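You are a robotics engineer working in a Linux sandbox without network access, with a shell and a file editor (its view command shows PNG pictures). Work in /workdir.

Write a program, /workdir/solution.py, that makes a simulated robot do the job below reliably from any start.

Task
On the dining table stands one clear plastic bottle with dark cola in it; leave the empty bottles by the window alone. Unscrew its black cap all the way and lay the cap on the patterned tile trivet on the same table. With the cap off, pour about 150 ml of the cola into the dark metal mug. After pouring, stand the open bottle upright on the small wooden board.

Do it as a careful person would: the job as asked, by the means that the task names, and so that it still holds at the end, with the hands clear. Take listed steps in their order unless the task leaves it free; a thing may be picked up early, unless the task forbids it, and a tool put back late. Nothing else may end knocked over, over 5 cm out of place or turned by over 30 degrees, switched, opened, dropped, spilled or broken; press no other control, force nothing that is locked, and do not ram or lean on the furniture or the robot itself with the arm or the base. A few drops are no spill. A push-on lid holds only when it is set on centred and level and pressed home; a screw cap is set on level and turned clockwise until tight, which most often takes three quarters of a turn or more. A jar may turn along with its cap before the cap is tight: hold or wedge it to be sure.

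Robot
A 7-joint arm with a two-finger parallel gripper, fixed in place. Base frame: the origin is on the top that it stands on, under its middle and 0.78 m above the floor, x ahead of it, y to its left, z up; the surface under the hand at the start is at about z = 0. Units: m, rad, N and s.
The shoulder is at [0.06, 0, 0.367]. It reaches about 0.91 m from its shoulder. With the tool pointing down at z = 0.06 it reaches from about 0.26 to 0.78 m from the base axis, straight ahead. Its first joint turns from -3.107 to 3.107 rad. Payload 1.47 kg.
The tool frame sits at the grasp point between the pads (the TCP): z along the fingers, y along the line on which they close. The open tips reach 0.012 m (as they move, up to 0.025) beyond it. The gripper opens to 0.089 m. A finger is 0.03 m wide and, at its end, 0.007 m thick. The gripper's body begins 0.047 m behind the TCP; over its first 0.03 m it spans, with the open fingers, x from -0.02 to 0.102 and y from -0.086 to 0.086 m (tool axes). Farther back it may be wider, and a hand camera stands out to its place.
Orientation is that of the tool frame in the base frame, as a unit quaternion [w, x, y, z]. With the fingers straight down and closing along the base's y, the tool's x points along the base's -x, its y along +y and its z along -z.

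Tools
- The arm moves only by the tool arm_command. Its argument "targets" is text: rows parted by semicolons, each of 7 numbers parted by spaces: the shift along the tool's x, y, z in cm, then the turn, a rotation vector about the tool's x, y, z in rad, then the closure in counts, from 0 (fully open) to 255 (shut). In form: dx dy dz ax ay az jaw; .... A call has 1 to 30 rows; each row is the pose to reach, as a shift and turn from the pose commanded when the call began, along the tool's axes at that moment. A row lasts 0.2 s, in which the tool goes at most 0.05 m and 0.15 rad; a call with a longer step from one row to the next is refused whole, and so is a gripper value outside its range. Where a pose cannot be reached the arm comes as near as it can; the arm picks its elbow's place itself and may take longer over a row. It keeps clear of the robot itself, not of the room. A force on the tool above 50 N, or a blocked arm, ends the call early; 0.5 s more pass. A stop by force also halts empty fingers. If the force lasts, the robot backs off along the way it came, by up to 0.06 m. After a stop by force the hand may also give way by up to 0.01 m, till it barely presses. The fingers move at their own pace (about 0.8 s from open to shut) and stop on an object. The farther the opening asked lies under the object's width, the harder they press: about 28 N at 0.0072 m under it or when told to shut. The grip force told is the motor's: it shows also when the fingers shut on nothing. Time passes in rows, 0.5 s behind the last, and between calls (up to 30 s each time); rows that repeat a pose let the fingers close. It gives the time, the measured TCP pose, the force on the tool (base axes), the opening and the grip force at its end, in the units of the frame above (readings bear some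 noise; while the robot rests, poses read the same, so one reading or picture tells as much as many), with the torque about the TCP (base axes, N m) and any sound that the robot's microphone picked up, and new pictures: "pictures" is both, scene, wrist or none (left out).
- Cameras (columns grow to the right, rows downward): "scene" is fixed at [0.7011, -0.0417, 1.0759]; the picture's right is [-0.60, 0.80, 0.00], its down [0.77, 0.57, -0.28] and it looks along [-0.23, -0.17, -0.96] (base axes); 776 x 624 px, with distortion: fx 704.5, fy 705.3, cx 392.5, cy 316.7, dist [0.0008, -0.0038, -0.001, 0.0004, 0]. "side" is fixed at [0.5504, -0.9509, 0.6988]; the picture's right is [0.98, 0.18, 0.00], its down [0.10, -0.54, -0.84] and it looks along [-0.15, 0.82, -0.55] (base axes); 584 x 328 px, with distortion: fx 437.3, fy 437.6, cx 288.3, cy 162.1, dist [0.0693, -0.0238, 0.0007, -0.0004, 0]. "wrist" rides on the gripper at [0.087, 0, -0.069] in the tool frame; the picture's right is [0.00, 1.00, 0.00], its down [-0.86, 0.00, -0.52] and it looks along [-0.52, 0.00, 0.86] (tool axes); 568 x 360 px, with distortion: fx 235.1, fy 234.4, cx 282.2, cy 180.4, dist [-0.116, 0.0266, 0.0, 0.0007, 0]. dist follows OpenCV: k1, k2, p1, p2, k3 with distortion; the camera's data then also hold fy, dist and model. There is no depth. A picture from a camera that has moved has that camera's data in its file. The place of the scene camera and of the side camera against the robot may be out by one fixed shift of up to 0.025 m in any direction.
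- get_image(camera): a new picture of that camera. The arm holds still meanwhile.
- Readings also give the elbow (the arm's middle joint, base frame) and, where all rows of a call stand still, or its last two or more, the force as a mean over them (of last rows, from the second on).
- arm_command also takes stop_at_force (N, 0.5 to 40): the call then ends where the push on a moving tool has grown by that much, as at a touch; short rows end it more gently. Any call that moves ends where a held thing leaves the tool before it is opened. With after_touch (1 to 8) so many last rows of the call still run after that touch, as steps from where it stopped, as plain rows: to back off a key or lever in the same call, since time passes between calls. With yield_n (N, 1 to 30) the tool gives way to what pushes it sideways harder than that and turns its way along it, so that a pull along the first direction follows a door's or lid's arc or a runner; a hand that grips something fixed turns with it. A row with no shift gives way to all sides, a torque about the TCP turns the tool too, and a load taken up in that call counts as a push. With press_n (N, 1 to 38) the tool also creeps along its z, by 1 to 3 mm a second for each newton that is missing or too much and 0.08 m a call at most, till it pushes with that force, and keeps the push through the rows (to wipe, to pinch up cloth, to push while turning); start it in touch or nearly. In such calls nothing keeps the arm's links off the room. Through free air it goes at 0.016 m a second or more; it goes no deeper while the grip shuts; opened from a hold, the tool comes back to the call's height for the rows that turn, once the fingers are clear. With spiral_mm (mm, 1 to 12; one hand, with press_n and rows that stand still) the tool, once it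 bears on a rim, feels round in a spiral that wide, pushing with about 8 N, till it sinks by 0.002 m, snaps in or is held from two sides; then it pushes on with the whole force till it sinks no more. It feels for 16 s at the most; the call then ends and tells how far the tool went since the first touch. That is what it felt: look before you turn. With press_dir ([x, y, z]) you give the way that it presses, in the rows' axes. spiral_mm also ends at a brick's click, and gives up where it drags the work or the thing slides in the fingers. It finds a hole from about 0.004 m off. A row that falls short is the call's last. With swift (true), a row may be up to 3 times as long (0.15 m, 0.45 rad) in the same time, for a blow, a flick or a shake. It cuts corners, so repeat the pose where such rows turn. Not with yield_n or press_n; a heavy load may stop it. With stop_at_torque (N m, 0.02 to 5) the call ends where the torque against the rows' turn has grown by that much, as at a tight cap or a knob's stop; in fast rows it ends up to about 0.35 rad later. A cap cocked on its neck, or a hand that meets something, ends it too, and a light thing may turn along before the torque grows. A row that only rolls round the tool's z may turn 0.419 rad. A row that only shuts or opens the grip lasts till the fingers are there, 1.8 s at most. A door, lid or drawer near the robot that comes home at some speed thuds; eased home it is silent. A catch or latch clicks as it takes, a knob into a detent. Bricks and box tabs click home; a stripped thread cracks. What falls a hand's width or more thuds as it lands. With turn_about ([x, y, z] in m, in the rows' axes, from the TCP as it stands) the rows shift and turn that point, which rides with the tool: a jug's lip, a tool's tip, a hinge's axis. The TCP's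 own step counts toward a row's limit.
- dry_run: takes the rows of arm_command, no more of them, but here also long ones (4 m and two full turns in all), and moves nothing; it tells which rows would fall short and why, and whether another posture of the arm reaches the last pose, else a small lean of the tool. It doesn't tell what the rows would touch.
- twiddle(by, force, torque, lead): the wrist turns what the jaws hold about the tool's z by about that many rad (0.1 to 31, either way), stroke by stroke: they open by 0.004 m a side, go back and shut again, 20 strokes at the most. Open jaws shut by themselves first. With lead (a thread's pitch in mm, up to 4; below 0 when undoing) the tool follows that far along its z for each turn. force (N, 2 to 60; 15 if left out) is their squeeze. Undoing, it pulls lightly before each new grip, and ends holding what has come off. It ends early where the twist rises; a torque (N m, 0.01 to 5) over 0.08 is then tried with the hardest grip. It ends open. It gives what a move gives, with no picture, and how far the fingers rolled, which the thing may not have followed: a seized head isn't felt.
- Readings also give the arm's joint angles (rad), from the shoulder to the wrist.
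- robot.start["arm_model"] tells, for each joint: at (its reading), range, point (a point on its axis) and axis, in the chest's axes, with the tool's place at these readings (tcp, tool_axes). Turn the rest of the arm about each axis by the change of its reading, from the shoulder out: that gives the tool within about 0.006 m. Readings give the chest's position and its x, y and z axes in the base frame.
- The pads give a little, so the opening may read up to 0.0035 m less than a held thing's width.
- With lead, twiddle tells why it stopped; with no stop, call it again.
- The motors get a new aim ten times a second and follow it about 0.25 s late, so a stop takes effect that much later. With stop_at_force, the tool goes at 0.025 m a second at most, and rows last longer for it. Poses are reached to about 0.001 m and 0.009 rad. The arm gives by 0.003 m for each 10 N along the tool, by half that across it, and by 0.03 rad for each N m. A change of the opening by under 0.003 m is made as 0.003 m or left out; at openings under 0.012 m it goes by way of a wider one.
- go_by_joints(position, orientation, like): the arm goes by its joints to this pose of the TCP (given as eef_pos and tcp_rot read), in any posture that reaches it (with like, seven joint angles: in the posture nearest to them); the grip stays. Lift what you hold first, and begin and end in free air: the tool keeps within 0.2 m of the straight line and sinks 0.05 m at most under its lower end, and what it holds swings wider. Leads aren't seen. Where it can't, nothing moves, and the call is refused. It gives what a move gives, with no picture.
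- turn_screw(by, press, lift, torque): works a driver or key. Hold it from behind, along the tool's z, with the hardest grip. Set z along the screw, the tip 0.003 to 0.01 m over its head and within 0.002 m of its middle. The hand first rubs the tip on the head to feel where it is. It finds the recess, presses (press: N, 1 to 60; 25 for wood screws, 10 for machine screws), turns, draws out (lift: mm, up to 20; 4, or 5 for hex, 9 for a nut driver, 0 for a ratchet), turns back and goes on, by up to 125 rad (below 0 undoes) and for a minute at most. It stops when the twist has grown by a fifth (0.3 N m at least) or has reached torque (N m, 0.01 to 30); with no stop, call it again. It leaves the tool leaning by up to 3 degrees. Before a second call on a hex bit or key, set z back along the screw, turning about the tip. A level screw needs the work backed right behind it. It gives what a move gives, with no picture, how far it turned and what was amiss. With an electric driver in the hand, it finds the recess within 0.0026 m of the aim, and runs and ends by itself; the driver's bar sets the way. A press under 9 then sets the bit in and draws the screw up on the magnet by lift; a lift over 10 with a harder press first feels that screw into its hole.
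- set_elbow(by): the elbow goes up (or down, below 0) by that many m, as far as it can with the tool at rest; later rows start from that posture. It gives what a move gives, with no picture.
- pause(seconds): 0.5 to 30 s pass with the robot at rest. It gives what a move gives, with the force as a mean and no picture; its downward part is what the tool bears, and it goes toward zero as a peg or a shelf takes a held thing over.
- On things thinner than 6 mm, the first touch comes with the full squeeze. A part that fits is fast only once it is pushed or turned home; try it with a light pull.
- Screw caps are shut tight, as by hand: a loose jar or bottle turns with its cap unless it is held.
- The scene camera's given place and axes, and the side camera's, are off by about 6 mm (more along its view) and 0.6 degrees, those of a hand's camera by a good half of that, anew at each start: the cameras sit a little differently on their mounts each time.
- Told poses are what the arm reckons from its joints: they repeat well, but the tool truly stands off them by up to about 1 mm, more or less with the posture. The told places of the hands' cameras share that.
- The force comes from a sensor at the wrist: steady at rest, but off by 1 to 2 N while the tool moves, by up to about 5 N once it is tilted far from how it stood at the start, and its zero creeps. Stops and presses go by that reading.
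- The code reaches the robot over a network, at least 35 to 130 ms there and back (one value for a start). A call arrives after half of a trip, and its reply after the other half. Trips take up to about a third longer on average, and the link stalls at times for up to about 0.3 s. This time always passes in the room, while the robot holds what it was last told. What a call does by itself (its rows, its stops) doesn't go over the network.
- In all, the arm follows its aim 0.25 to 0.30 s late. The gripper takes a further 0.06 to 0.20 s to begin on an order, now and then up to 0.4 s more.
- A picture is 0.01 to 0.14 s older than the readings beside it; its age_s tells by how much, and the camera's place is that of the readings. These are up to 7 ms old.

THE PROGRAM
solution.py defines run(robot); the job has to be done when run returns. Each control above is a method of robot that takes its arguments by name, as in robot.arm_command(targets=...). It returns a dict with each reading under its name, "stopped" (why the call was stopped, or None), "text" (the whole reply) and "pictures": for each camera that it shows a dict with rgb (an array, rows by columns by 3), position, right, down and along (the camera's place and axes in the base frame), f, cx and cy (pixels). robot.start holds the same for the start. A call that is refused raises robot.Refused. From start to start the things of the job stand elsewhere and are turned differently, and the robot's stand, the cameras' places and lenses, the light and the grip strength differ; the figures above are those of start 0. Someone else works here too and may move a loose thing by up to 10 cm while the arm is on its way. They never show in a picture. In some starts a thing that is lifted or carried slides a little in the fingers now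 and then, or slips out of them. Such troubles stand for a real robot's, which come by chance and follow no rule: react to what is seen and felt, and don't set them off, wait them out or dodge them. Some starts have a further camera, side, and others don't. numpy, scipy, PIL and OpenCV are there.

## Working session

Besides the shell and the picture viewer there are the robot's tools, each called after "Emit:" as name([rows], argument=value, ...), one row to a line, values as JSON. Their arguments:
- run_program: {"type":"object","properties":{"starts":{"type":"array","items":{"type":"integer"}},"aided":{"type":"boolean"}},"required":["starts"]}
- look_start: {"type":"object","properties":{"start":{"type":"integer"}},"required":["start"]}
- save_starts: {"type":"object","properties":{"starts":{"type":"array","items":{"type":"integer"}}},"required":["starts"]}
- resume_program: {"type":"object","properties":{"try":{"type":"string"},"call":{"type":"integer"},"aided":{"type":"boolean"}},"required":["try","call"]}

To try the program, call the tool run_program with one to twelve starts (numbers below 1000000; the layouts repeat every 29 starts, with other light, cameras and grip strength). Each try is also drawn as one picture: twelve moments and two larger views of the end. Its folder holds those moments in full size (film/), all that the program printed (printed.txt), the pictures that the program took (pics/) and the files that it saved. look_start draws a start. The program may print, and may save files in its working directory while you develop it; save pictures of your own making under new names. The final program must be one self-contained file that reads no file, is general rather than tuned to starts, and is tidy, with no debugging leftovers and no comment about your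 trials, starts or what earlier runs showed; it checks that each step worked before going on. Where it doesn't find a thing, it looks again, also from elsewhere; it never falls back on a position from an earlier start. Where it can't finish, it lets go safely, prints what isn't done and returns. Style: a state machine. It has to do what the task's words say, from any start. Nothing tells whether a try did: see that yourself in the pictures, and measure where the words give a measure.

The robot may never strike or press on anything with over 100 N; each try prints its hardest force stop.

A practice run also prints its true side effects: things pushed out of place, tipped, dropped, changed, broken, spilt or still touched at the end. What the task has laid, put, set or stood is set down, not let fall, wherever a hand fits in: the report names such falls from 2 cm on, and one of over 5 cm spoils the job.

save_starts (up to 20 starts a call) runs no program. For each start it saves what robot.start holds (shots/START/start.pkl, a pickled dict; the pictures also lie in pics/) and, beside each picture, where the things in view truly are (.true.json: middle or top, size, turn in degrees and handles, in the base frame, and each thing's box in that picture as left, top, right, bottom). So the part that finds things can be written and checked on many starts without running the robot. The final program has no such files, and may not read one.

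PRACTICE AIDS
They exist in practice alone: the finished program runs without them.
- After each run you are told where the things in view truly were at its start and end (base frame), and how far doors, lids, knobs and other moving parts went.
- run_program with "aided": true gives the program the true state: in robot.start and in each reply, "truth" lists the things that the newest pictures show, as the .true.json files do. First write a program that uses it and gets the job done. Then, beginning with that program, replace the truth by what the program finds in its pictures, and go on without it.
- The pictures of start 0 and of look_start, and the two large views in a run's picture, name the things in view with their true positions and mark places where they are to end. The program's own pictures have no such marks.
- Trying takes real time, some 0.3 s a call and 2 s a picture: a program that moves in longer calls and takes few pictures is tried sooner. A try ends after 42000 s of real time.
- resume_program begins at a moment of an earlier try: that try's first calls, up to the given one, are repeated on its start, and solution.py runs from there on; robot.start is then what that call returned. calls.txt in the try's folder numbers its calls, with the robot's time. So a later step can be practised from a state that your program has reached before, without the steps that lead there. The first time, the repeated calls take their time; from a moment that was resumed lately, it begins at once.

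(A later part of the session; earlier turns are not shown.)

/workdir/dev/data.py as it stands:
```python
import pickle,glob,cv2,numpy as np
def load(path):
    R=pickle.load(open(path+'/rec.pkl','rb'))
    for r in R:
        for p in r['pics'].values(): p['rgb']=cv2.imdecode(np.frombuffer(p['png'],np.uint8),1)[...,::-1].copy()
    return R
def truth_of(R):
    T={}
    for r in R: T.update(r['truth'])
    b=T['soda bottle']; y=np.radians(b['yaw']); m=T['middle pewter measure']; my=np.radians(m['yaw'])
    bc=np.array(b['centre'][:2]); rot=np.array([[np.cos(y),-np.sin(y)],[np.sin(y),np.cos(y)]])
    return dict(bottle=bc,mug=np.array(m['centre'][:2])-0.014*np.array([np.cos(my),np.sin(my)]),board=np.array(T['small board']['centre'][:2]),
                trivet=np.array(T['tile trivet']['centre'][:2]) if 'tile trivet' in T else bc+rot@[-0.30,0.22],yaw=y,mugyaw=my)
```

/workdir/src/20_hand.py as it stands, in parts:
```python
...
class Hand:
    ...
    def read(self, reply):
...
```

```bash
cd /workdir; sed -n 328,430p src/60_job.py; cat src/50_plan.py
```

```text
    def pour(self):
        hand = self.hand
        way = self.choose(pour_ways(self.model, self.spots["mug"]), [stand_ways(self.model, self.spots["board"])])
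        if way is None or not hand.move(*way.poses[0], step=0.02):
            return self.put_back
        if self.have_moved(MUG):
            return self.look_again
        flow = Flow(self.cola, hand.time)
        self.tilt(way, flow, DRY_TILT)
        if self.have_moved(MUG):
            self.tilt(way, flow, 0)
            return self.look_again
        self.dose(way, flow, DOSE - self.poured)
        self.tilt(way, flow, 0)
        self.poured += flow.likely(flow.gone)
        self.cola = flow.likely(flow.held - flow.gone)
        return self.carry_bottle

    def dose(self, way, flow, wanted):
        """Lets the cola run at a steady tilt, weighing all the while, and stops it in time."""
        hand, deadline = self.hand, self.hand.time + 40
        flow.weigh(hand.weigh(0.5), hand.time)
        while hand.holds(2 * BOTTLE_RADIUS) and hand.time < deadline:
            if flow.tilt_for(wanted) > flow.tilt + 1:
                self.tilt(way, flow, flow.tilt_for(wanted))
            flow.weigh(hand.weigh(0.5), hand.time)
            if flow.seconds_left(wanted) < 1.0:
                time.sleep(max(flow.seconds_left(wanted), 0))
                break
        self.tilt(way, flow, flow.tilt - 1.9 * TILT_STEP)

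    def stand_bottle(self):
        hand = self.hand
        way = self.choose(stand_ways(self.model, self.spots["board"]))
        if way is None or not hand.move(*way.poses[0], step=0.02):
            return self.put_back
        if self.have_moved(MUG, BOARD):
            return self.look_again
        (stand, axes), behind = way.poses[1:3]
        self.resting, self.spots["bottle"] = (stand, axes), way.choice
        if not (hand.move(stand + 0.07 * UP, axes, step=0.02) and hand.touch_down(stand, axes)):
            return self.put_back
        hand.grip(OPEN)
        hand.move(*behind, step=0.015)
        self.check_dose(at_height(way.choice, BOARD_TOP))
        hand.rise(SAFE_HEIGHT)
        return self.survey

    def check_dose(self, spot):
        """Takes the drop of the cola's level as a second measure of what was poured."""
        view = self.eyes.wrist()
        foot = foot_seen(view, spot)
        left = None if foot is None else cola_seen(view, foot)
        if left is not None and self.filled is not None:
            by_level = self.filled - left
            print(f"Poured {self.poured:.0f} ml by weight, {by_level:.0f} ml by level.")
            if abs(by_level - self.poured) < 80:
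                self.poured += 0.8 * (by_level - self.poured)

    # ---- getting out of trouble

    def put_back(self):
        """Sets down what is held."""
        hand = self.hand
        if hand.is_laden():
            place, axes = self.resting
            if apart(hand.place, place) > 0.02:
                hand.rise(CARRY_HEIGHT + 0.04)
                hand.move(at_height(place, hand.place[2]), axes, step=0.02)
            hand.touch_down(place, axes)
        return self.back_off

    def back_off(self):
        """Opens the fingers, draws the hand back along them and takes it up."""
        hand = self.hand
        hand.grip(OPEN)
        hand.move(hand.place - LAST_LOOK * hand.axes[:, 2], step=0.015)
        hand.rise(SAFE_HEIGHT)
        return self.survey

    def let_go(self):
        try:
            if self.hand.jaw != OPEN:
                self.put_back()
                self.back_off()
        except self.hand.robot.Refused as trouble:
            print("Cannot let go:", trouble)


def on_board(spot, board):
    offset = turn(-UP * board[2]) @ (spot - board)
    return all(np.abs(offset[:2]) < np.array(BOARD_HALF) - BOTTLE_RADIUS)


def run(robot):
    Job(robot).run()


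# ------------------------------------------------------------------ ways for the hand

Way = namedtuple("Way", "cost poses choice", defaults=[None])
Obstacle = namedtuple("Obstacle", "place radius height half_sides", defaults=[0.0])
ROBOT_BASE = [Obstacle((0.06, 0.0), 0.085, 0.35), Obstacle((0.0, 0.025), 0.0, 0.1, (0.145, 0.18))]
APPROACHES = np.radians([-95, -80, -65, -50, -38, -27, -17, -8, 8, 17, 27, 38, 50, 65, 80, 95])


def holding(bottle, approach, floor):
    """The tool's pose when it holds the bottle that stands at `bottle` on the height `floor`."""
    return at_height(bottle, floor + GRASP_HEIGHT) - GRASP_SHORT * heading(approach), tool_sideways(approach)


def looking(hold, axes):
    """The place, level behind a hold, from which the hand camera sees the whole bottle."""
    return hold - LAST_LOOK * at_height(axes[:, 2], 0)


def grasp_ways(model, bottle, floor):
    """From high behind the bottle to holding it from the side and up again."""
    ways = []
    for aside in APPROACHES:
        hold, axes = holding(bottle, model.bearing(bottle) + aside, floor)
        behind = hold - STAND_OFF * axes[:, 2]
        places = [at_height(behind, SAFE_HEIGHT), behind, looking(hold, axes), hold, at_height(hold, CARRY_HEIGHT)]
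        ways.append(Way(0.2 * abs(abs(aside) - 0.7), [(place, axes) for place in places], aside))
    return ways


def pour_pose(mug, approach, side, tilt):
    """The tool's pose that holds the bottle's lip over the mug, tilted by `tilt` degrees."""
    toward = heading(approach + side * np.pi / 2)
    lean = turn(np.cross(UP, toward) * np.radians(tilt))
    lip = at_height(mug, np.interp(tilt, *LIP_HEIGHT)) - 0.006 * toward
    place, axes = holding(-0.012 * toward, approach, -BOTTLE_HEIGHT)
    return lip + lean @ place, lean @ axes


def pour_ways(model, mug):
    """To above the mug, tilting all the way and back."""
    ways = []
    for aside in APPROACHES:
        for side in (-1, 1):
            choice = (mug, model.bearing(mug) + aside, side)
            poses = [pour_pose(*choice, tilt) for tilt in (0, 25, 55, 78, FULL_TILT, 55, 25, 0)]
            ways.append(Way(0.2 * abs(abs(aside) - 0.7), poses, choice))
    return ways


def stand_ways(model, board):
    """To above the board's middle or close by, down onto it, and away backward."""
    ways = []
    for along, across in [(0, 0), (0.025, 0), (-0.025, 0), (0, 0.015), (0, -0.015)]:
        spot = at_height(board, 0) + turn(UP * board[2]) @ [along, across, 0]
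        for aside in APPROACHES:
            stand, axes = holding(spot, model.bearing(spot) + aside, BOARD_TOP)
            behind = looking(stand, axes)
            places = [at_height(stand, CARRY_HEIGHT), stand, behind, at_height(behind, SAFE_HEIGHT)]
            cost = 0.1 * abs(abs(aside) - 0.7) + 0.25 * bool(along or across)
            ways.append(Way(cost, [(place, axes) for place in places], spot))
    return ways


def reach_down_ways(model, spot, height, leeway):
    """Fingers down from high over `spot`, or `leeway` beside it, to `height`."""
    ways = []
    for offset in [np.zeros(3)] + [leeway * heading(angle) for angle in np.arange(6) * np.pi / 3 if leeway]:
        low = at_height(spot, height) + offset
        for twist in TWIST + np.arange(8) * np.pi / 4:
            axes = tool_down(model.bearing(low) + twist)
            cost = 0.05 * twist + 0.3 * offset.any()
            ways.append(Way(cost, [(at_height(low, OVER_BOTTLE), axes), (low, axes)], twist))
    return ways


def rate_ways(model, q, ways, obstacles):
    """Follows each way from its posture in q. Gives the end postures and a merit for each way.

    The merit grows with the joints' room and with the distance from the obstacles, which are upright
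    cylinders or boxes. A way that cannot be followed gets minus infinity.
    """
    room, gap = np.full(len(q), 0.5), np.full(len(q), 0.04)
    for poses in zip(*(way.poses for way in ways)):
        places, turns = (np.array(each) for each in zip(*poses))
        tcp, tool = model.forward(q)[:2]
        swing = turn_vector(tool.transpose(0, 2, 1) @ turns)
        for share in (0.25, 0.5, 0.75, 1.0):
            q, miss = model.solve(q, tcp + share * (places - tcp), tool @ turn(share * swing), 4)
            room = np.minimum(room, np.where(miss < 0.015, model.room(q), 0))
            middles, radii = model.spheres(q, NOTHING if points_down(turns[0]) else HELD_BODY)
            middles, radii = middles[:, FOREARM:], radii[FOREARM:]
            for place, radius, height, half_sides in obstacles:
                outside = np.maximum(np.abs(middles[..., :2] - place[:2]) - half_sides, 0)
                beside, above = apart(outside, (0, 0)) - radius, middles[..., 2] - height
                gap = np.minimum(gap, (np.hypot(np.maximum(beside, 0), np.maximum(above, 0)) - radii).min(1))
    merit = np.sqrt(room.clip(0) / 0.5) + 2 * np.sqrt(gap.clip(0) / 0.04) - [way.cost for way in ways]
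    return q, np.where((room > 0.05) & (gap > 0), merit, -np.inf)


def best_way(model, postures, ways, later, obstacles):
    """The index of the best way, each taken with its best sequel in the legs that come `later`, or None."""
    q, merit = rate_ways(model, postures, ways, obstacles)
    usable = np.flatnonzero(np.isfinite(merit))
    if not usable.size:
        return None
    q, merit = q[usable], merit[usable]
    for leg in later:
        ends, gains = rate_ways(model, q.repeat(len(leg), 0), leg * len(usable), obstacles)
        sequels = gains.reshape(-1, len(leg)).argmax(1) + len(leg) * np.arange(len(usable))
        q, merit = ends[sequels], merit + np.maximum(gains[sequels], -5)
    return usable[merit.argmax()]
```

```bash
cd /workdir; cat src/30_view.py src/40_things.py; cat dev/dbg.py; cat dev/sum.sh
```

```text
# ------------------------------------------------------------------ pictures


class View:
    """One picture with its camera, whose told place is corrected by `shift`."""

    def __init__(self, picture, shift=0.0):
        self.origin = np.array(picture["position"], float) + shift
        self.axes = np.array([picture["right"], picture["down"], picture["along"]], float)
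        self.focal = np.array([picture["f"], picture.get("fy", picture["f"])], np.float32)
        self.centre = np.array([picture["cx"], picture["cy"]], np.float32)
        self.lens = np.array(picture.get("dist", np.zeros(5)), float)
        rgb = np.log(cv2.GaussianBlur(np.asarray(picture["rgb"], np.float32), (0, 0), 0.9) + 10)
        self.light = rgb.mean(2)
        self.dim = np.percentile(self.light, 80) - 0.4    # clearly darker than the table
        self.warmth = rgb[..., 0] - rgb[..., 1]
        self.free = np.ones_like(self.light)
        down, right = np.gradient(rgb, axis=(0, 1))
        strength = (right ** 2 + down ** 2).mean(2) + FAINT_EDGE ** 2
        slant = np.dstack([(down ** 2 - right ** 2).mean(2), -2 * (right * down).mean(2)])
        self.edges = cv2.GaussianBlur(slant / strength[..., None], (0, 0), 0.8)

    def project(self, points):
        """Pixels of points (... x 3); points outside the lens's field get a pixel far outside."""
        local = ((points - self.origin) @ self.axes.T).astype(np.float32)
        depth = np.maximum(local[..., 2], 1e-3)
        x, y = local[..., 0] / depth, local[..., 1] / depth
        r2 = np.minimum(x * x + y * y, 4.0)
        k1, k2, p1, p2, k3 = self.lens.tolist()
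        radial = 1 + r2 * (k1 + r2 * (k2 + r2 * k3))
        bent = np.stack([x * radial + 2 * p1 * x * y + p2 * (r2 + 2 * x * x),
                         y * radial + p1 * (r2 + 2 * y * y) + 2 * p2 * x * y], -1)
        return np.where(r2[..., None] < 4.0, bent * self.focal + self.centre, np.float32(-1e4))

    def sample(self, layer, points):
        """A layer's values at points (n x m x 3), and how free the sight of each is."""
        pixels = self.project(points)
        return (cv2.remap(layer, pixels, None, cv2.INTER_LINEAR),
                cv2.remap(self.free, pixels, None, cv2.INTER_LINEAR))

    def trace(self, lines):
        """How well edges run along each piece of the lines (n x m x 3), and its free sight."""
        pixels = self.project(lines)
        middle = (pixels[:, 1:] + pixels[:, :-1]) / 2
        x, y = np.moveaxis(np.diff(pixels, axis=1), -1, 0)
        edge = cv2.remap(self.edges, middle, None, cv2.INTER_LINEAR)
        along = (edge[..., 0] * (x * x - y * y) + edge[..., 1] * 2 * x * y) / (x * x + y * y + 1e-6)
        return along, cv2.remap(self.free, middle, None, cv2.INTER_LINEAR)

    def contrast(self, layer, high, low, clear):
        """Whether the layer is higher at the points `high` than at `low`, and their free sight."""
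        (first, free_first), (second, free_second) = self.sample(layer, high), self.sample(layer, low)
        return np.tanh((first - second) / clear), free_first * free_second

    def hide(self, middles, radii):
        """Marks what lies behind the spheres as out of sight."""
        depths = (middles - self.origin) @ self.axes[2]
        for pixel, radius, depth in zip(self.project(middles), radii, depths):
            if depth > radius:
                cv2.circle(self.free, (int(pixel[0]), int(pixel[1])), int(self.focal[0] * radius / depth), 0, -1)


# ------------------------------------------------------------------ the things
# Each model gives, for many guesses (x, y, yaw) at once, the signs that a picture should show.


def around(guesses, radius, angles, z):
    """Points (n x m x 3) at `radius` and `angles` round each guess."""
    x = guesses[:, :1] + radius * np.cos(angles)
    y = guesses[:, 1:2] + radius * np.sin(angles)
    return np.stack(np.broadcast_arrays(x, y, z), -1)


def round_outline(view, guesses, rings, walls=()):
    """Edges of a round thing: arcs (radius, z, from, to; 0 faces the camera) and cone walls."""
    dx, dy = view.origin[0] - guesses[:, :1], view.origin[1] - guesses[:, 1:2]
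    facing, distance = np.arctan2(dy, dx), np.hypot(dx, dy) + 1e-6
    signs = []
    for radius, z, first, last in rings:
        angles = np.radians(np.arange(first, last + 1, 15))
        signs.append(view.trace(around(guesses, radius, facing + angles, z)))
    for (r0, z0), (r1, z1), pieces in walls:
        apex = r0 + (r1 - r0) / (z1 - z0) * (view.origin[2] - z0)
        aside = np.arccos(np.clip(apex / distance, -1, 1))
        radii, heights = np.linspace(r0, r1, pieces + 1), np.linspace(z0, z1, pieces + 1)
        signs += [view.trace(around(guesses, radii, facing + side * aside, heights)) for side in (-1, 1)]
    return signs


def bottle_signs(view, guesses):
    foot, shoulder, collar = (BOTTLE_RADIUS, MAT_TOP), (BOTTLE_RADIUS, 0.177), (CAP_RADIUS, CAP_TOP - CAP_HEIGHT)
    return round_outline(view, guesses, [(*foot, -75, 75), (*shoulder, 60, 300), (*collar, -90, 90)],
                         [(foot, shoulder, 12), (shoulder, collar, 4)])


def capped_signs(view, guesses):
    skirt, top = (CAP_RADIUS, CAP_TOP - CAP_HEIGHT), (CAP_RADIUS, CAP_TOP)
    return bottle_signs(view, guesses) + round_outline(view, guesses, [(*top, 0, 360)], [(skirt, top, 3)])


def cap_signs(view, guesses):
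    inside, outside = (around(guesses, radius, CIRCLE, TRIVET_TOP + CAP_HEIGHT / 2) for radius in (0.014, 0.027))
    return [view.contrast(view.light, outside, inside, 0.4)]


def cap_on_mat_signs(view, guesses):
    """Against the dark mat a cap shows only by its outline and its darker side."""
    steps = [(-0.007, MAT_TOP + CAP_HEIGHT), (0, MAT_TOP + CAP_HEIGHT / 2), (0.007, MAT_TOP)]
    top, side, front = (near_wall(view, guesses, CAP_RADIUS + gap, z)[:, ::2] for gap, z in steps)
    signs = round_outline(view, guesses, [(CAP_RADIUS, MAT_TOP + CAP_HEIGHT, 0, 360), (CAP_RADIUS, MAT_TOP, -75, 75)])
    signs += [view.contrast(view.light, top, side, 0.2), view.contrast(view.light, front, side, 0.2)]
    dark = (view.sample(view.light, top)[0] < view.dim).mean(1, keepdims=True)
    return [(found * dark, free) for found, free in signs]


def near_wall(view, guesses, radius, above):
    """An arc on the bottle's side that faces the camera; here and in the next two a guess is (x, y, height)."""
    facing = np.arctan2(view.origin[1] - guesses[:, 1:2], view.origin[0] - guesses[:, :1])
    return around(guesses, radius, facing + np.radians(np.arange(-55, 56, 5)), guesses[:, 2:] + above)


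def gauge_signs(view, guesses):
    """The dark ring at the bottle's neck and the bright edge of the band round its foot."""
    height = guesses[:, 2:] + RING_HEIGHT
    inside, ring, outside = (around(guesses, RING_RADIUS + gap, CIRCLE, height) for gap in (-0.004, 0, 0.004))
    edge, band = (near_wall(view, guesses, BOTTLE_RADIUS, BAND_TOP - gap) for gap in (0, 0.002))
    return [view.contrast(view.light, inside, ring, 0.15), view.contrast(view.light, outside, ring, 0.15),
            view.trace(edge), view.contrast(view.light, edge[:, ::2], band[:, ::2], 0.3)]


def level_signs(view, guesses):
    """The cola's edge."""
    arcs = {gap: near_wall(view, guesses, COLA_RADIUS, gap) for gap in (-0.008, -0.002, 0, 0.002, 0.008)}
    return [view.trace(arcs[0])] + [view.contrast(view.light, arcs[gap], arcs[-gap], 0.4) for gap in (0.002, 0.008)]


def mug_signs(view, guesses):
    foot, rim = (MUG_RADIUS, 0.0), (MUG_RADIUS, MUG_TOP)
    inside, outside = (around(guesses, radius, CIRCLE, MUG_TOP) for radius in (0.028, 0.047))
    outline = round_outline(view, guesses, [(*rim, 0, 360), (*foot, -75, 75)], [(foot, rim, 8)])
    return [view.contrast(view.light, outside, inside, 0.5)] + outline


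def trivet_signs(view, guesses):
    angles = guesses[:, 2:] + np.radians(np.arange(0, 360, 60))

    def ring(radius, turned):
        return around(guesses, radius, angles + np.radians(turned), TRIVET_TOP)

    pairs = [(ring(0.075, 0), ring(0.059, 0)), (ring(0.043, 0), ring(0.059, 0)),
             (ring(0.061, 16), ring(0.059, 0)), (ring(0.061, -16), ring(0.059, 0)),
             (ring(0.043, 0), ring(0.027, 30)), (ring(0.097, 0), ring(0.084, 0))]
    return [view.contrast(view.light, high, low, 0.3) for high, low in pairs]


def board_signs(view, guesses):
    steps = np.linspace(-0.85, 0.85, 7)
    rim = np.concatenate([1 + 1j * steps, -1 + 1j * steps, steps + 1j, steps - 1j])

    def frame(margin):
        spots = rim.real * (BOARD_HALF[0] + margin) + 1j * rim.imag * (BOARD_HALF[1] + margin)
        return around(guesses, np.abs(spots), guesses[:, 2:] + np.angle(spots), BOARD_TOP)

    return [view.contrast(view.warmth, frame(-0.008), frame(0.008), 0.12)]


def match(signs, views, guesses, least=0.7):
    """The share of a thing's signs in sight that the views bear out.

    Where less than the share `least` is in sight, in one view or summed over two, the rest counts against it.
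    """
    total, seen = np.zeros(len(guesses)), np.zeros(len(guesses))
    for first in range(0, len(guesses), 4000):
        part = slice(first, first + 4000)
        for view in views:
            found, free = (np.hstack(each) for each in zip(*signs(view, guesses[part])))
            total[part] += (found * free).mean(1)
            seen[part] += free.mean(1)
    return total / np.maximum(seen, least * min(len(views), 2))


def grid(xs, ys, yaws):
    return np.stack(np.meshgrid(xs, ys, yaws), -1).reshape(-1, 3)


def is_gone(thing, view, spot):
    """Whether the spot is in sight, if only a little of it, and does not show the thing."""
    nudges = np.linspace(-0.006, 0.006, 7)
    in_sight = np.hstack([free for _, free in thing.signs(view, spot[None])]).mean()
    scores = match(thing.signs, [view], spot + grid(nudges, nudges, [0.0]), least=0.1)
    return in_sight > 0.1 and scores.max() < STILL_THERE[thing.name]


def find(thing, views, near, reach, taken=None):
    """The thing's (x, y, yaw) within `reach` of `near` and off the place `taken`, or None."""
    span = np.arange(-reach, reach, thing.step)
    yaws = np.arange(0, thing.period, YAW_STEP) if thing.period else [0.0]
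    guesses = grid(near[0] + span, near[1] + span, yaws)
    guesses = guesses[apart(guesses, near) <= reach]
    if taken is not None:
        guesses = guesses[apart(guesses, taken) > 2 * BOTTLE_RADIUS]
    for share in (0.5, 0.2, 0.05, 0.0):
        scores = match(thing.signs, views, guesses)
        best, nudges = guesses[scores.argmax()], share * np.arange(-3, 4)
        guesses = best + grid(thing.step * nudges, thing.step * nudges, YAW_STEP * nudges if thing.period else [0.0])
    if scores.max() >= thing.sure:
        return best
    return find(thing.other_look, views, near, reach, taken) if thing.other_look else None


def foot_seen(view, near):
    """The middle of the bottle's foot (x, y, z), seen from the side close to `near`, or None."""
    nudges = np.arange(-16, 17)
    for step in (0.0015, 0.0003):
        guesses = near + step * grid(nudges, nudges, nudges[8:-8])
        scores = match(gauge_signs, [view], guesses)
        near = guesses[scores.argmax()]
    return near if scores.max() > 0.55 else None


def cola_seen(view, foot):
    """The ml of cola above the bottle's foot as this view shows it, or None if the level is not clear."""
    levels = np.arange(0.04, 0.17, 0.0003)
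    scores = match(level_signs, [view], foot + grid(0, 0, levels))
    level = levels[scores.argmax()]
    clear = scores.max() > max(0.5, scores[np.abs(levels - level) > 0.005].max() + 0.1)
    return 1e6 * np.pi * COLA_RADIUS ** 2 * level if clear else None


# `sure` is the match that counts as found, `step` the search's pitch, `period` the turn after which it looks the same.
Thing = namedtuple("Thing", "name signs sure step period other_look", defaults=[0, None])
CAPPED_BOTTLE = Thing("bottle", capped_signs, 0.33, 0.004)
OPEN_BOTTLE = Thing("bottle", bottle_signs, 0.33, 0.004)
CAP = Thing("cap", cap_signs, 0.72, 0.004, other_look=Thing("cap", cap_on_mat_signs, 0.68, 0.004))
MUG = Thing("mug", mug_signs, 0.4, 0.005)
TRIVET = Thing("trivet", trivet_signs, 0.65, 0.007, period=np.pi / 3)
BOARD = Thing("board", board_signs, 0.5, 0.012, period=np.pi)
STILL_THERE = {"mug": 0.45, "board": 0.7}
SURE_FROM_ONE_VIEW = 0.65


# ---- dev only
_out = print
def print(*a):
    with open('log.txt', 'a') as f: _out(*a, file=f)
    if str(a[0]).startswith(('Giving', 'Not done', 'Done')) or 'ml by' in str(a[0]): _out(str(a[0]).strip(), *a[1:])
np.set_printoptions(precision=4, suppress=True, linewidth=200)
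_find = find
def find(thing, views, near, reach, taken=None):
    g = _find(thing._replace(sure=-9), views, near, reach, taken); s = match(thing.signs, views, g[None])[0]
    print('      find', thing.name, len(views), 'reach', reach, g, '%.2f' % s, 'd=%.3f' % apart(g, near), '' if s >= thing.sure else 'MISS')
    return g if s >= thing.sure else find(thing.other_look, views, near, reach, taken) if thing.other_look else None
_cs = cola_seen
def cola_seen(view, foot):
    levels = np.arange(0.04, 0.17, 0.0003)
    scores = match(level_signs, [view], foot + grid(0, 0, levels)); level = levels[scores.argmax()]
    r = _cs(view, foot)
    print('      LEVEL', r, 'level %.4f score %.2f second %.2f' % (level, scores.max(), scores[np.abs(levels - level) > 0.005].max()), 'spot', foot * [1, 1, 0], 'floor', round(foot[2], 4), 'origin', view.origin)
    return r
_fs = foot_seen
def foot_seen(view, near):
    r = _fs(view, near)
    print('      FOOT', 'MISS' if r is None else '%.2f %s' % (match(gauge_signs, [view], r[None])[0], r - near))
    return r
_read = Hand.read
def _rd(self, reply):
    _read(self, reply); self.n = getattr(self, 'n', -1) + 1
    import sys as _s
    f = _s._getframe(1); names = []
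    while f and len(names) < 5 and f.f_code.co_name != 'run': names.append(f.f_code.co_name); f = f.f_back
    print('   .', self.time, '<'.join(n for n in names if n not in ('follow',)), self.place, 'F', self.force, 'M', reply['moment'], 'w', self.opening, reply['grasp_force'], 'q', self.joints.round(2), (self.stopped or '')[:70], reply.get('sound') or '')
Hand.read = _rd
_tilt = Job.tilt
def _tl(self, way, flow, angle):
    a = self.hand.tilt(); _tilt(self, way, flow, angle); print('      tilt %.2f -> %.2f' % (angle, self.hand.tilt()), 'from %.2f' % a, 'held %.0f gone %.1f' % (flow.likely(flow.held), flow.likely(flow.gone)))
Job.tilt = _tl
_fw = Flow.weigh
def _w(self, weight, now):
    _fw(self, weight, now); print('      flow w %.3f held %.0f gone %.1f rate %.1f' % (weight, self.likely(self.held), self.likely(self.gone), self.likely(self.rates(self.tilt))))
Flow.weigh = _w
_fi = Flow.__init__
def _i(self, cola, now):
    _fi(self, cola, now); print('      PRIOR %.0f' % cola)
Flow.__init__ = _i
_ig = is_gone
def is_gone(thing, view, spot):
    nudges = np.linspace(-0.006, 0.006, 7); G = spot + grid(nudges, nudges, [0.0]); s = match(thing.signs, [view], G, least=0.1); r = _ig(thing, view, spot)
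    print('      STANDS', thing.name, 'sight %.2f borne %.2f' % (np.hstack([f for _, f in thing.signs(view, spot[None])]).mean(), s.max()), G[s.argmax()] - spot, 'GONE' if r else '')
    return r
#!/bin/bash
# short summary of run folders
for d in "$@"; do echo "== $d: $(grep 's  [a-z_]*$' $d/log.txt | awk '{printf "%s ", $3}' | sed 's/_bottle/B/g; s/_cap/C/g')"
echo "   $(grep 'PRIOR\|LEVEL' $d/log.txt | awk '{printf "%s %.0f(%s/%s) ", substr($1,1,1), $2, $6, $8}') wt $(grep 'weigh<lift' $d/log.txt | sed 's/.*F \[\([^]]*\)\].*/\1/' | awk '{printf "%s ", $3}') standz $(grep 'touch_down<stand' $d/log.txt | tail -1 | sed 's/[^[]*\[\([^]]*\)\].*/\1/' | awk '{print $3}') $(grep 'ml by' $d/log.txt | awk '{printf "%s:%s ", $4, $1}') MISS: $(grep 'MISS' $d/log.txt | awk '$3==3 || $2!="mug" {printf "%s ", $2}')"
echo "   $(grep STANDS $d/log.txt | awk '{printf "%s %s/%s ", substr($2,1,1), $4, $6}')"; done
```

```bash
cd /workdir; for f in f1 f6 f10 f11 f12 f13 l7; do echo "=== $f"; cat dev/$f.py; done; cat dev/levels.json
```

```text
=== f1
exec(open('/workdir/dev/base.py').read())
import re
def parse(run):
    import os
    txt=open(run+('/log.txt' if os.path.exists(run+'/log.txt') else '/printed.txt')).read(); out=[]; tilt=None
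    for l in txt.split('\n'):
        m=re.match(r'\s+\. (\S+) (\S+) \[(.*?)\] F \[(.*?)\] M \[(.*?)\] w (\S+) (\S+) q \[(.*?)\]',l)
        if m: out.append(dict(t=float(m[1]),who=m[2],p=np.array(m[3].split(),float),F=np.array(m[4].split(),float),M=np.array(m[5].split(','),float),w=float(m[6]),q=np.array(m[8].split(),float),tilt=tilt))
        m=re.match(r'\s+tilt (\S+) -> (\S+)',l)
        if m: tilt=float(m[2])
    return out
if __name__=='__main__':
    st=pickle.load(open('shots/0/start.pkl','rb')); model=ArmModel(st)
    for s in (29,34,37,38,39,40,53):
        R=[r for r in parse('runs/013_start%d'%s) if r['who'].startswith('weigh<dose') and r['tilt']<74]
        F=np.array([r['F'] for r in R]); M=np.array([r['M'] for r in R]); T=model.forward(np.array([r['q'] for r in R]))[1]
        z=T[:,:,2]; a=z*[1,1,0]; a/=np.linalg.norm(a,axis=1)[:,None]; n=np.cross(UP,a)
        ok=np.abs(np.diff([r['t'] for r in R]))<3
        d=lambda x: np.std(np.diff(x,axis=0)[ok],axis=0)/2**.5
        print(s,len(R),'noise F',d(F),'M',d(M),' Mn by L:',[ '%.4f'%d(np.sum((M+np.cross(L*z,F))*n,1)) for L in (0,.1,.15,.18,.2,.22,.25,.3)])
=== f6
"""replay Flow on logged pours"""
exec(open('/workdir/dev/f1.py').read().split("if __name__")[0])
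import f4
def replay(run,V0):
    ev=f4.timeline(run); fl=Flow(V0,ev[0][1]); a=0
    for e in ev:
        if e[0]=='m': fl.tilted(e[3],int(abs(e[3]-a)/3.5)+1,e[2]); a=e[3]
        else: fl.weigh(e[3],e[2])
    return fl.likely(fl.gone),fl.likely(fl.held)-V0
def cases(pats):
    out=[]
    for run in sorted(sum((glob.glob(p) for p in pats),[])):
        L=[float(x) for x in re.findall(r'LEVEL (\d\S+)',open(run+'/log.txt').read())]
        if len(L)>1 and L[0]-L[-1]>60: out.append((run,L[0],L[0]-L[-1]))
    return out
if __name__=='__main__':
    C=[('runs/013_start%d'%s,4778*a,4778*(a-b)) for s,a,b in((29,.1494,.113),(34,.1212,.0929),(37,.1365,.1094),(38,.1242,.0917),(39,.1233,.0866),(40,.1491,.1109),(53,.1551,.1244))]+cases(['runs/016_*'])
    for run,V0,g in C: t=time.time(); print(run,'level %.0f'%g,'flow %.0f  held-prior %.0f'%replay(run,V0),'%.2fs'%(time.time()-t))
=== f10
exec(open('/workdir/dev/f4.py').read().split("if __name__")[0])
import json,functools
LV=json.load(open('dev/levels.json'))
new=[Run(r,a,a-b) for r,(a,b) in LV.items()]
tab=functools.lru_cache(64)(lambda *g: table(*[x/1000 for x in g]))
N=('K','P','age','tau','o0','rn','zs','zn'); X0=dict(K=18,P=2.3,age=.42,tau=.3,o0=0,rn=14,zs=160,zn=220); SC=dict(K=2,P=.1,age=.05,tau=.05,o0=.3,rn=1,zs=5,zn=5)
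def fit(runs,fix,show=False):
    n=len(runs); free=[k for k in N if k not in fix]; m=len(free)
    def f(x,show=False):
        p={**fix,**dict(zip(free,x))}; V0=x[m:m+n]; off=x[m+n:]
        V=sim(runs,V0,off+p['o0'],lambda h:p['K']*(h/10+1e-9)**max(p['P'],.5),tab(p['rn'],p['zs'],p['zn']),abs(p['tau'])+1e-3)
        return np.r_[resid(runs,V,V0,off,p['age'],show),off/.4,(V0-[r.V0 for r in runs])/5]
    x0=np.r_[[X0[k] for k in free],[x.V0 for x in runs],np.zeros(n)]; sc=np.r_[[SC[k] for k in free],np.full(n,10),np.full(n,.3)]
    def jac(x):
        f0=f(x); return np.array([(f(x+0.1*sc*e)-f0)/(0.1*sc@e) for e in np.eye(len(x))]).T
    r=least_squares(f,x0,jac,x_scale=sc,loss='soft_l1',f_scale=2,max_nfev=20)
    print(fix,{k:round(float(v),2) for k,v in zip(free,r.x)},'cost %.1f'%(2*r.cost),'off sd %.2f'%r.x[m+n:].std(),flush=True)
    if show: f(r.x,True)
if __name__=='__main__':
    fit(new,{},True); fit(new,dict(o0=0)); fit(new,dict(o0=0,zn=222.5)); fit(new,dict(o0=0,P=2)); fit(new,dict(o0=0,P=2.5));  fit(new,dict(o0=0,P=1.5)); fit(new,dict(o0=0,tau=0))
=== f11
exec(open('/workdir/dev/f10.py').read().split("if __name__==")[0].replace("exec(open('/workdir/dev/f4.py').read().split(\"if __name__\")[0])","exec(open('/workdir/dev/f4.py').read().split('if __name'+'__')[0])"))
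for fx in (dict(P=2,zn=222.5),dict(P=2,zn=222.5,tau=0),dict(P=1.5,zn=222.5,tau=0),dict(P=2,zn=222.5,tau=0,zs=150),dict(P=2,zn=222.5,tau=0,zs=172),dict(P=2,zn=215,tau=0,zs=155,rn=14,K=23.5,age=.62)): fit(new,dict(o0=0,**fx),fx.get('zs')==150)
=== f12
exec(open('/workdir/dev/f6.py').read().split('if __name'+'__==')[0].replace('split("if __name__")','split("if __name"+"__")'))
LV=json.load(open('dev/levels.json'))
src=open('src/55_flow.py').read()
for sd in (30,20,12,6):
    exec(src.replace('(offsets / 30)','(offsets / %d)'%sd))
    R=np.array([(a,a-b,*replay(r,a)) for r,(a,b) in LV.items()]); e=R[:,2]-R[:,1]
    print(sd,'err %.1f +- %.1f'%(e.mean(),e.std()),e.round(0),'held',R[:,3].round(0))
    for bias in (-40,40):
        e=np.array([replay(r,a+bias)[0]-(a-b) for r,(a,b) in LV.items()]); print('    bias',bias,'err %.1f +- %.1f'%(e.mean(),e.std()))
=== f13
exec(open('/workdir/dev/f1.py').read().split("if __name"+"__")[0])
L=json.load(open('dev/levels.json'))
for run in sorted(glob.glob('runs/01[6-9]_*')+glob.glob('runs/02[01]_*')):
    txt=open(run+'/log.txt').read(); R=parse(run)
    I=[i for i,r in enumerate(R) if r['who'].startswith('tilt<_tl<dose') or r['who'].startswith('tilt<_tl<g<dose')]
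    if not I: continue
    m=re.search(r'Poured (\d+) ml by weight, (\d+) ml by level',txt); pr=re.search(r'PRIOR (\d+)',txt)
    T=re.findall(r'tilt (\S+) -> (\S+) from (\S+) held (\d+) gone (\S+)',txt)
    i=I[0]; t=[x for x in T if 54<float(x[2])<56.5 and float(x[0])>60][0]; rows=int(abs(float(t[0])-float(t[2]))/3.5)+1
    W=[r for r in R[i:] if r['who'].startswith('weigh<dose')][:3]
    print(run[5:].ljust(13),'prior',pr[1],'tilt',t[1],'rows',rows,'extra %.2f'%(R[i]['t']-R[i-1]['t']-0.2*rows),'dq',(R[i]['q']-R[i-1]['q']).round(2),'drop %3.0f'%(100*(W[0]['F'][2]-R[i-1]['F'][2])),'then',[round(100*(b['F'][2]-a['F'][2])/(b['t']-a['t'])) for a,b in zip(W,W[1:])],'moves',len(I),'err',int(m[2])-int(m[1]) if m else None)
=== l7
exec(open('/workdir/dev/lv.py').read())
def gauge(L):
    view=L['view']; foot, nudges = at_height(L['spot'], L['floor']), np.arange(-16, 17); f0=foot
    for step in (0.0015, 0.0003):
        guesses = foot + step * grid(nudges, nudges, nudges[8:-8]); fits = match(gauge_signs, [view], guesses); foot = guesses[fits.argmax()]
    f=at_height(f0-view.origin,0); f/=np.linalg.norm(f); d=foot-f0
    levels = np.arange(0.04, 0.17, 0.0003); scores = match(level_signs, [view], foot + grid(0, 0, levels)); level = levels[scores.argmax()]
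    return level*4778, 'fit %.2f depth %+.1f z %+.1f score %.2f/%.2f'%(fits.max(),1e3*d@f,1e3*d[2],scores.max(),scores[np.abs(levels - level) > 0.005].max())
if __name__=='__main__':
  out={}
  for run in sorted(sum((glob.glob(p) for p in sys.argv[1:]),[])):
    LS=levels(run)
    if len(LS)<2: continue
    t=time.time(); (a,x),(b,y)=gauge(LS[0]),gauge(LS[-1]); out[run]=(a,b)
    W=[-float(m.split()[2]) for m in re.findall(r'weigh<lift\S* \[.*?\] F \[(.*?)\]',open(run+'/log.txt').read())]
    print(run[-3:],'%.0f -> %.0f = %.0f (was %.0f)'%(a,b,a-b,4778*(LS[0]['level']-LS[-1]['level'])),x,'|',y,'| wt-level %.0f'%(100*np.mean(W or [0])-a),'%.1fs'%(time.time()-t))
  import os; old=json.load(open('dev/levels.json')) if os.path.exists('dev/levels.json') else {}; json.dump({**old,**out},open('dev/levels.json','w'))
{"runs/016_start103": [763.0466000000032, 639.7742000000025], "runs/016_start104": [603.9392000000023, 467.7662000000015], "runs/016_start105": [609.6728000000023, 473.4998000000016], "runs/017_start106": [737.245400000003, 599.6390000000023], "runs/017_start107": [598.2056000000023, 446.26520000000136], "runs/017_start108": [722.911400000003, 586.7384000000022], "runs/017_start109": [748.7126000000031, 608.2394000000023], "runs/017_start110": [624.0068000000024, 456.29900000000146], "runs/017_start111": [717.177800000003, 562.3706000000021], "runs/017_start112": [566.670800000002, 410.4302000000012], "runs/017_start113": [755.879600000003, 629.7404000000024], "runs/017_start115": [599.6390000000023, 436.2314000000014], "runs/017_start116": [652.6748000000025, 506.4680000000018], "runs/017_start117": [750.146000000003, 598.2056000000023]}
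```

```bash
cd /workdir; cat dev/base.py; cat dev/f4.py; cat dev/f7.py; python3 - <<'E'
import re
s=open('dev/f13.py').read()
s=s.replace("    i=I[0]; t=[x","    if not T: continue\n    i=I[0]; t=[x")
open('dev/f13.py','w').write(s)
E
python3 dev/f13.py
```

```text
import sys,time,json,pickle,glob; sys.path.insert(0,'/workdir/dev')
from data import *
from mont import mont
exec(''.join(open(f).read() for f in sorted(glob.glob('/workdir/src/*.py'))))
np.set_printoptions(precision=3,suppress=True,linewidth=170)
def loadpic(p):
    d=json.load(open(p+'.json')); d['rgb']=cv2.imread(p+'.png')[...,::-1].copy(); return d
def sc(thing,views,g): return float(match(thing.signs,views,g[None])[0]) if g is not None else -1
"""global fit of the flow law"""
import sys,re; sys.path.insert(0,'/workdir/dev')
from f1 import parse
import numpy as np
from scipy.optimize import least_squares
from scipy.interpolate import RegularGridInterpolator as RGI
def vol(tilt,h,rn,zs,zn,R=0.039,z0=0.002,H=0.248):
    z=np.arange(z0,H,0.001)+0.0005; r=np.interp(z,[0,zs,zn,H],[R,R,rn,rn]); t=np.radians(tilt)
    x0=(z*np.cos(t)-(H*np.cos(t)-rn*np.sin(t)+h[:,None]))/np.sin(t); u=np.clip(x0/r,-1,1)
    return np.sum(r*r*(np.arccos(u)-u*np.sqrt(1-u*u)),1)*0.001*1e6
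TT=np.arange(50,104,1.); VV=np.arange(-50,950,5.)
def table(rn,zs,zn):
    h=np.arange(-0.06,0.08,0.001); return np.array([np.interp(VV,vol(t,h,rn,zs,zn)+1e-3*h,h) for t in TT])*1000
def timeline(run):
    R=parse(run); ev=[]
    for i,r in enumerate(R):
        if r['who'].startswith('tilt') or r['who'].startswith('follow<tilt'): ev.append(('m',R[i-1]['t'],r['t'],R[i+1]['tilt'] if i+1<len(R) else 0))
        elif r['who'].startswith('weigh') and ev and ev[-1][3]!=0 and [e for e in ev if e[0]=='m'][-1][3]>50: ev.append(('w',R[i-1]['t'],r['t'],-r['F'][2]))
    return ev
class Run:
    def __init__(s,run,V0,gone,tmax=1e9):
        s.name=run[-8:]; s.V0=V0; s.gone=gone; ev=[e for e in timeline(run) if e[2]<tmax]; ts=[ev[0][1]]; an=[0]
        for e in ev:
            if e[0]=='m': ts+=[max(e[1]+0.3,e[2]-0.25-0.2*(int(abs(e[3]-an[-1])/3.5)+1)),e[2]-0.25]; an+=[an[-1],e[3]]
        s.T=np.arange(ts[0],ev[-1][2]+1,0.05); s.A=np.interp(s.T,ts,an); k=s.A>58; k=np.convolve(k,np.ones(61),'same')>0; s.T=s.T[k]; s.A=s.A[k]
        s.D=np.array([(a[2],b[2],100*(a[3]-b[3]),b[2]-b[1]) for a,b in zip(ev,ev[1:]) if a[0]==b[0]=='w' and b[2]-a[2]<2.5]); s.ev=ev
def sim(runs,V0,off,law,H,tau):
    n=max(len(r.T) for r in runs); A=np.array([np.pad(r.A,(0,n-len(r.A))) for r in runs])+off[:,None]; V=np.empty(A.shape); v=V0.copy(); q=0*v
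    fa=np.clip(A-TT[0],0,len(TT)-1.001); ia=fa.astype(int); fa-=ia
    for i in range(n):
        V[:,i]=v; fv=np.clip((v-VV[0])/5,0,len(VV)-1.001); iv=fv.astype(int); fv-=iv; a=ia[:,i]; f=fa[:,i]
        h=(H[a,iv]*(1-fv)+H[a,iv+1]*fv)*(1-f)+(H[a+1,iv]*(1-fv)+H[a+1,iv+1]*fv)*f
        q=q+(law(np.maximum(h,0))-q)*(1-np.exp(-0.05/tau)); v=v-0.05*q
    return V
def resid(runs,V,V0,off,age,show=False):
    out=[]
    for r,v,v0,o in zip(runs,V,V0,off):
        v=v[:len(r.T)]; mod=np.interp(r.D[:,0]-age,r.T,v)-np.interp(r.D[:,1]-age,r.T,v); e=(r.D[:,2]-mod)/np.hypot(2.3*np.sqrt(r.D[:,1]-r.D[:,0]),0.03*mod)
        out+=[e,[(v0-r.V0)/10,o/0.7]]+([[(v0-v[-1]-r.gone)/4]] if r.gone else [])
        if show: print(r.name,'V0 %.0f (%.0f) off %.2f gone %.0f (%s) chi %.0f/%d'%(v0,r.V0,o,v0-v[-1],r.gone,e@e,len(e)),' '.join('%.0f/%.0f'%x for x in zip(r.D[:,2],mod) if x[1]>9))
    return np.concatenate(out)
def load(run):
    L=[float(x) for x in re.findall(r'LEVEL (\d\S+)',open(run+'/log.txt').read())]; return Run(run,L[0],L[0]-L[-1])
def fit(runs,geo,show=True,fix={}):
    H=table(*geo); n=len(runs)
    def f(p,show=False):
        K,P,age,tau,o0=[fix.get(k,x) for k,x in zip(('K','P','age','tau','o0'),p)]; V0=p[5:5+n]; off=p[5+n:]
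        return resid(runs,sim(runs,V0,off+o0,lambda h:K*(h/10)**P,H,abs(tau)+1e-3),V0,off,age,show)
    r=least_squares(f,np.r_[20,2,.45,.1,0,[x.V0 for x in runs],np.zeros(n)],x_scale=np.r_[2,.1,.05,.05,.3,np.full(n,10),np.full(n,.3)],loss='soft_l1',f_scale=2,diff_step=None,max_nfev=15)
    print(geo,fix,'K,P,age,tau,o0',r.x[:5].round(2),'cost %.1f/%d'%(2*r.cost,len(r.fun)))
    if show: f(r.x,True)
if __name__=='__main__':
    runs=[load('runs/016_start%d'%s) for s in (103,104,105)]+[Run('runs/016_start102',600,None,146)]
    for geo in ((.015,.155,.215),(.015,.172,.228)): fit(runs,geo)
"""offline simulation of Job.dose"""
exec(open('/workdir/dev/base.py').read())
import f4, types
H=f4.table(.01274,.148,.219)
from scipy.interpolate import RegularGridInterpolator as RGI
class Fake:
    def __init__(s,rng,V):
        s.rng=rng; s.V=s.V0=V; s.q=0; s.t=0; s.a=0; s.time=0; s.off=rng.normal(1.68,.3); s.K=11.5*rng.normal(1,.03); s.lat=rng.uniform(.035,.13); s.err=0; s.walk=0; s.hist=[]; s.peak=0
    def run(s,T,to=None):
        n=max(int(round(T/.02)),1); a0=s.a
        for i in range(n):
            if to is not None: s.a=a0+(to-a0)*(i+1)/n
            x=min(max(s.a+s.off-50,0),52.99); k=int(x); h=np.interp(s.V,f4.VV,H[k])*(1-x+k)+np.interp(s.V,f4.VV,H[k+1])*(x-k)
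            s.q+=(s.K*(max(h,0)/10)**2.81-s.q)*(1-np.exp(-T/n/.36)); s.V-=s.q*T/n; s.peak=max(s.peak,s.q)
        s.t+=T; s.walk+=s.rng.normal(0,2.3*T**.5)
    def net(s): return s.lat/2*s.rng.uniform(1,1.6)+(s.rng.uniform(0,.3) if s.rng.random()<.05 else 0)
    def tilt(s): return s.a
    def holds(s,w): return True
    def follow(s,tilts):
        s.run(s.net()+.27); s.run(.2*len(tilts),tilts[-1]+s.rng.normal(0,.25)); s.run(.23); s.time=s.t; s.run(s.net()); s.err=s.rng.normal(0,12)
    def weigh(s,sec=1.):
        s.run(s.net()+sec+.5-.39); w=(s.V+s.err+s.walk+s.rng.normal(0,1)+(s.rng.normal(0,12) if s.rng.random()<.03 else 0))/100; s.run(.39); s.time=s.t; s.run(s.net()); return w
def trial(rng,bias=0,sd=10,wanted=150):
    global time,pour_pose
    j=Job.__new__(Job); h=j.hand=Fake(rng,rng.uniform(560,780)); time=types.SimpleNamespace(sleep=h.run); pour_pose=lambda t:t; way=Way(0,[],())
    fl=Flow(h.V+bias+rng.normal(0,sd),0); j.tilt(way,fl,55); t0=h.t; j.dose(way,fl,wanted); t1=h.t; j.tilt(way,fl,0)
    return h.V0-h.V,fl.likely(fl.gone),t1-t0,h.peak
if __name__=='__main__':
    for LAST_HEAD in (.002,.003,.004,.005):
        for bias,sd,w in((0,5,150),(0,25,150),(0,8,30)):
            rng=np.random.default_rng(1); R=np.array([trial(rng,bias,sd,w) for _ in range(60)])
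            print(LAST_HEAD,bias,sd,'true %.0f +- %.1f  [%.0f %.0f]  est %.0f  time %.1f peak %.0f'%(R[:,0].mean(),R[:,0].std(),R[:,0].min(),R[:,0].max(),*R[:,1:].mean(0)),flush=True)
016_start103  prior 755 tilt 81.99 rows 8 extra 0.90 dq [-0.05  0.19  0.02 -0.05 -0.06  0.1   0.32] drop  43 then [39] moves 2 err None
016_start104  prior 608 tilt 86.40 rows 9 extra 0.90 dq [ 0.1   0.17 -0.07 -0.04  0.01  0.16 -0.41] drop  33 then [35, 21] moves 2 err None
016_start105  prior 603 tilt 86.31 rows 9 extra 0.80 dq [-0.06  0.16  0.04 -0.03 -0.03  0.13  0.41] drop  25 then [32, 27] moves 2 err None
017_start106  prior 737 tilt 82.49 rows 8 extra 0.60 dq [-0.05  0.16  0.04 -0.04 -0.01  0.1   0.34] drop  77 then [41] moves 2 err None
017_start107  prior 625 tilt 85.59 rows 9 extra 0.60 dq [-0.06  0.22  0.01 -0.06 -0.06  0.13  0.37] drop -23 then [29, 20] moves 2 err None
017_start108  prior 719 tilt 83.55 rows 9 extra 0.50 dq [-0.03  0.21  0.01 -0.09  0.03  0.02 -0.6 ] drop  79 then [42] moves 2 err None
017_start109  prior 743 tilt 82.71 rows 8 extra 0.70 dq [-0.02  0.2  -0.01 -0.05 -0.03  0.13  0.33] drop  50 then [46, 25] moves 2 err None
017_start110  prior 625 tilt 85.75 rows 9 extra 0.70 dq [-0.06  0.22  0.02 -0.06 -0.04  0.12  0.37] drop  73 then [39, 22] moves 2 err None
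017_start111  prior 716 tilt 83.59 rows 9 extra 0.70 dq [-0.05  0.23  0.01 -0.06 -0.06  0.11  0.33] drop  22 then [37, 20] moves 2 err None
017_start112  prior 567 tilt 87.25 rows 10 extra 0.60 dq [-0.03  0.19  0.02 -0.08  0.04  0.03 -0.66] drop  53 then [36, 25] moves 2 err None
017_start113  prior 783 tilt 81.48 rows 8 extra 0.50 dq [ 0.    0.16  0.03 -0.07 -0.14  0.14  0.52] drop  84 then [37, 20] moves 2 err None
017_start115  prior 598 tilt 86.46 rows 10 extra 0.90 dq [-0.03  0.2  -0.01 -0.04 -0.05  0.15  0.4 ] drop   9 then [35, 17] moves 2 err None
017_start116  prior 654 tilt 85.07 rows 9 extra 0.60 dq [-0.06  0.18  0.02 -0.03 -0.03  0.12  0.38] drop  78 then [39, 24] moves 2 err None
017_start117  prior 756 tilt 82.06 rows 8 extra 0.70 dq [ 0.02  0.16 -0.06 -0.07  0.05  0.14 -0.55] drop  34 then [35, 23] moves 2 err None
018_start13   prior 634 tilt 85.70 rows 9 extra 0.60 dq [-0.01  0.2  -0.02 -0.09  0.03  0.09 -0.65] drop  30 then [36, 22] moves 2 err 6
018_start14   prior 624 tilt 85.69 rows 9 extra 0.60 dq [-0.01  0.17  0.03 -0.07 -0.13  0.17  0.59] drop  41 then [39, 0] moves 4 err -34
018_start21   prior 570 tilt 86.85 rows 10 extra 0.70 dq [-0.04  0.21  0.03 -0.09  0.04  0.05 -0.66] drop  29 then [31, 21] moves 2 err None
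019_start13   prior 633 tilt 85.03 rows 9 extra 0.70 dq [-0.01  0.2  -0.03 -0.08  0.03  0.09 -0.64] drop  19 then [35, 17] moves 2 err 0
019_start15   prior 744 tilt 82.46 rows 8 extra 0.60 dq [ 0.07  0.16 -0.07 -0.04  0.    0.13 -0.36] drop  72 then [40, 27] moves 2 err -3
019_start21   prior 571 tilt 87.07 rows 10 extra 0.60 dq [-0.03  0.21  0.01 -0.1   0.03  0.04 -0.66] drop  36 then [30, 20] moves 2 err 1
019_start25   prior 636 tilt 85.24 rows 9 extra 0.60 dq [-0.02  0.2   0.01 -0.1   0.03  0.03 -0.63] drop  65 then [32, 25] moves 4 err -31
020_start17   prior 656 tilt 84.48 rows 9 extra 0.70 dq [ 0.    0.15  0.02 -0.06 -0.14  0.15  0.56] drop  28 then [30, 18] moves 2 err 1
020_start20   prior 706 tilt 83.79 rows 9 extra 0.70 dq [-0.01  0.18  0.03 -0.06 -0.11  0.18  0.58] drop  39 then [40, 22] moves 2 err -12
021_start118  prior 752 tilt 82.21 rows 8 extra 0.70 dq [ 0.02  0.16 -0.05 -0.07  0.07  0.14 -0.57] drop  68 then [33, 24] moves 2 err 8
021_start119  prior 582 tilt 87.01 rows 10 extra 0.60 dq [ 0.01  0.19 -0.04 -0.06  0.06  0.16 -0.67] drop  40 then [37, 25] moves 2 err None
021_start120  prior 667 tilt 84.77 rows 9 extra 0.70 dq [-0.03  0.18  0.01 -0.04 -0.03  0.13  0.39] drop  54 then [35, 22] moves 2 err 0
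021_start121  prior 709 tilt 83.18 rows 9 extra 1.50 dq [ 0.    0.19 -0.01 -0.09  0.04  0.04 -0.59] drop  61 then [21, 16] moves 3 err 48
021_start122  prior 739 tilt 82.47 rows 8 extra 0.60 dq [-0.02  0.19  0.   -0.04 -0.03  0.12  0.34] drop  68 then [37, 19] moves 2 err -11
021_start123  prior 733 tilt 82.79 rows 8 extra 0.60 dq [ 0.01  0.19 -0.04 -0.07  0.05  0.14 -0.59] drop  60 then [45, 24] moves 2 err 5
021_start124  prior 707 tilt 83.74 rows 9 extra 0.70 dq [ 0.    0.17  0.03 -0.07 -0.14  0.16  0.56] drop  56 then [37, 24] moves 2 err 0
021_start125  prior 663 tilt 84.65 rows 9 extra 0.60 dq [ 0.07  0.2  -0.08 -0.08 -0.11  0.15  0.6 ] drop  29 then [35, 22] moves 2 err 18
021_start126  prior 760 tilt 82.02 rows 8 extra 0.70 dq [-0.05  0.15  0.04 -0.03 -0.02  0.1   0.34] drop  73 then [39, 21] moves 2 err 14
021_start128  prior 671 tilt 84.43 rows 9 extra 0.50 dq [ 0.    0.17  0.03 -0.08 -0.14  0.16  0.56] drop  42 then [37, 22] moves 2 err -3
021_start129  prior 744 tilt 82.15 rows 8 extra 0.60 dq [ 0.    0.19 -0.02 -0.09  0.04  0.06 -0.59] drop  67 then [26, 15] moves 2 err -10
```

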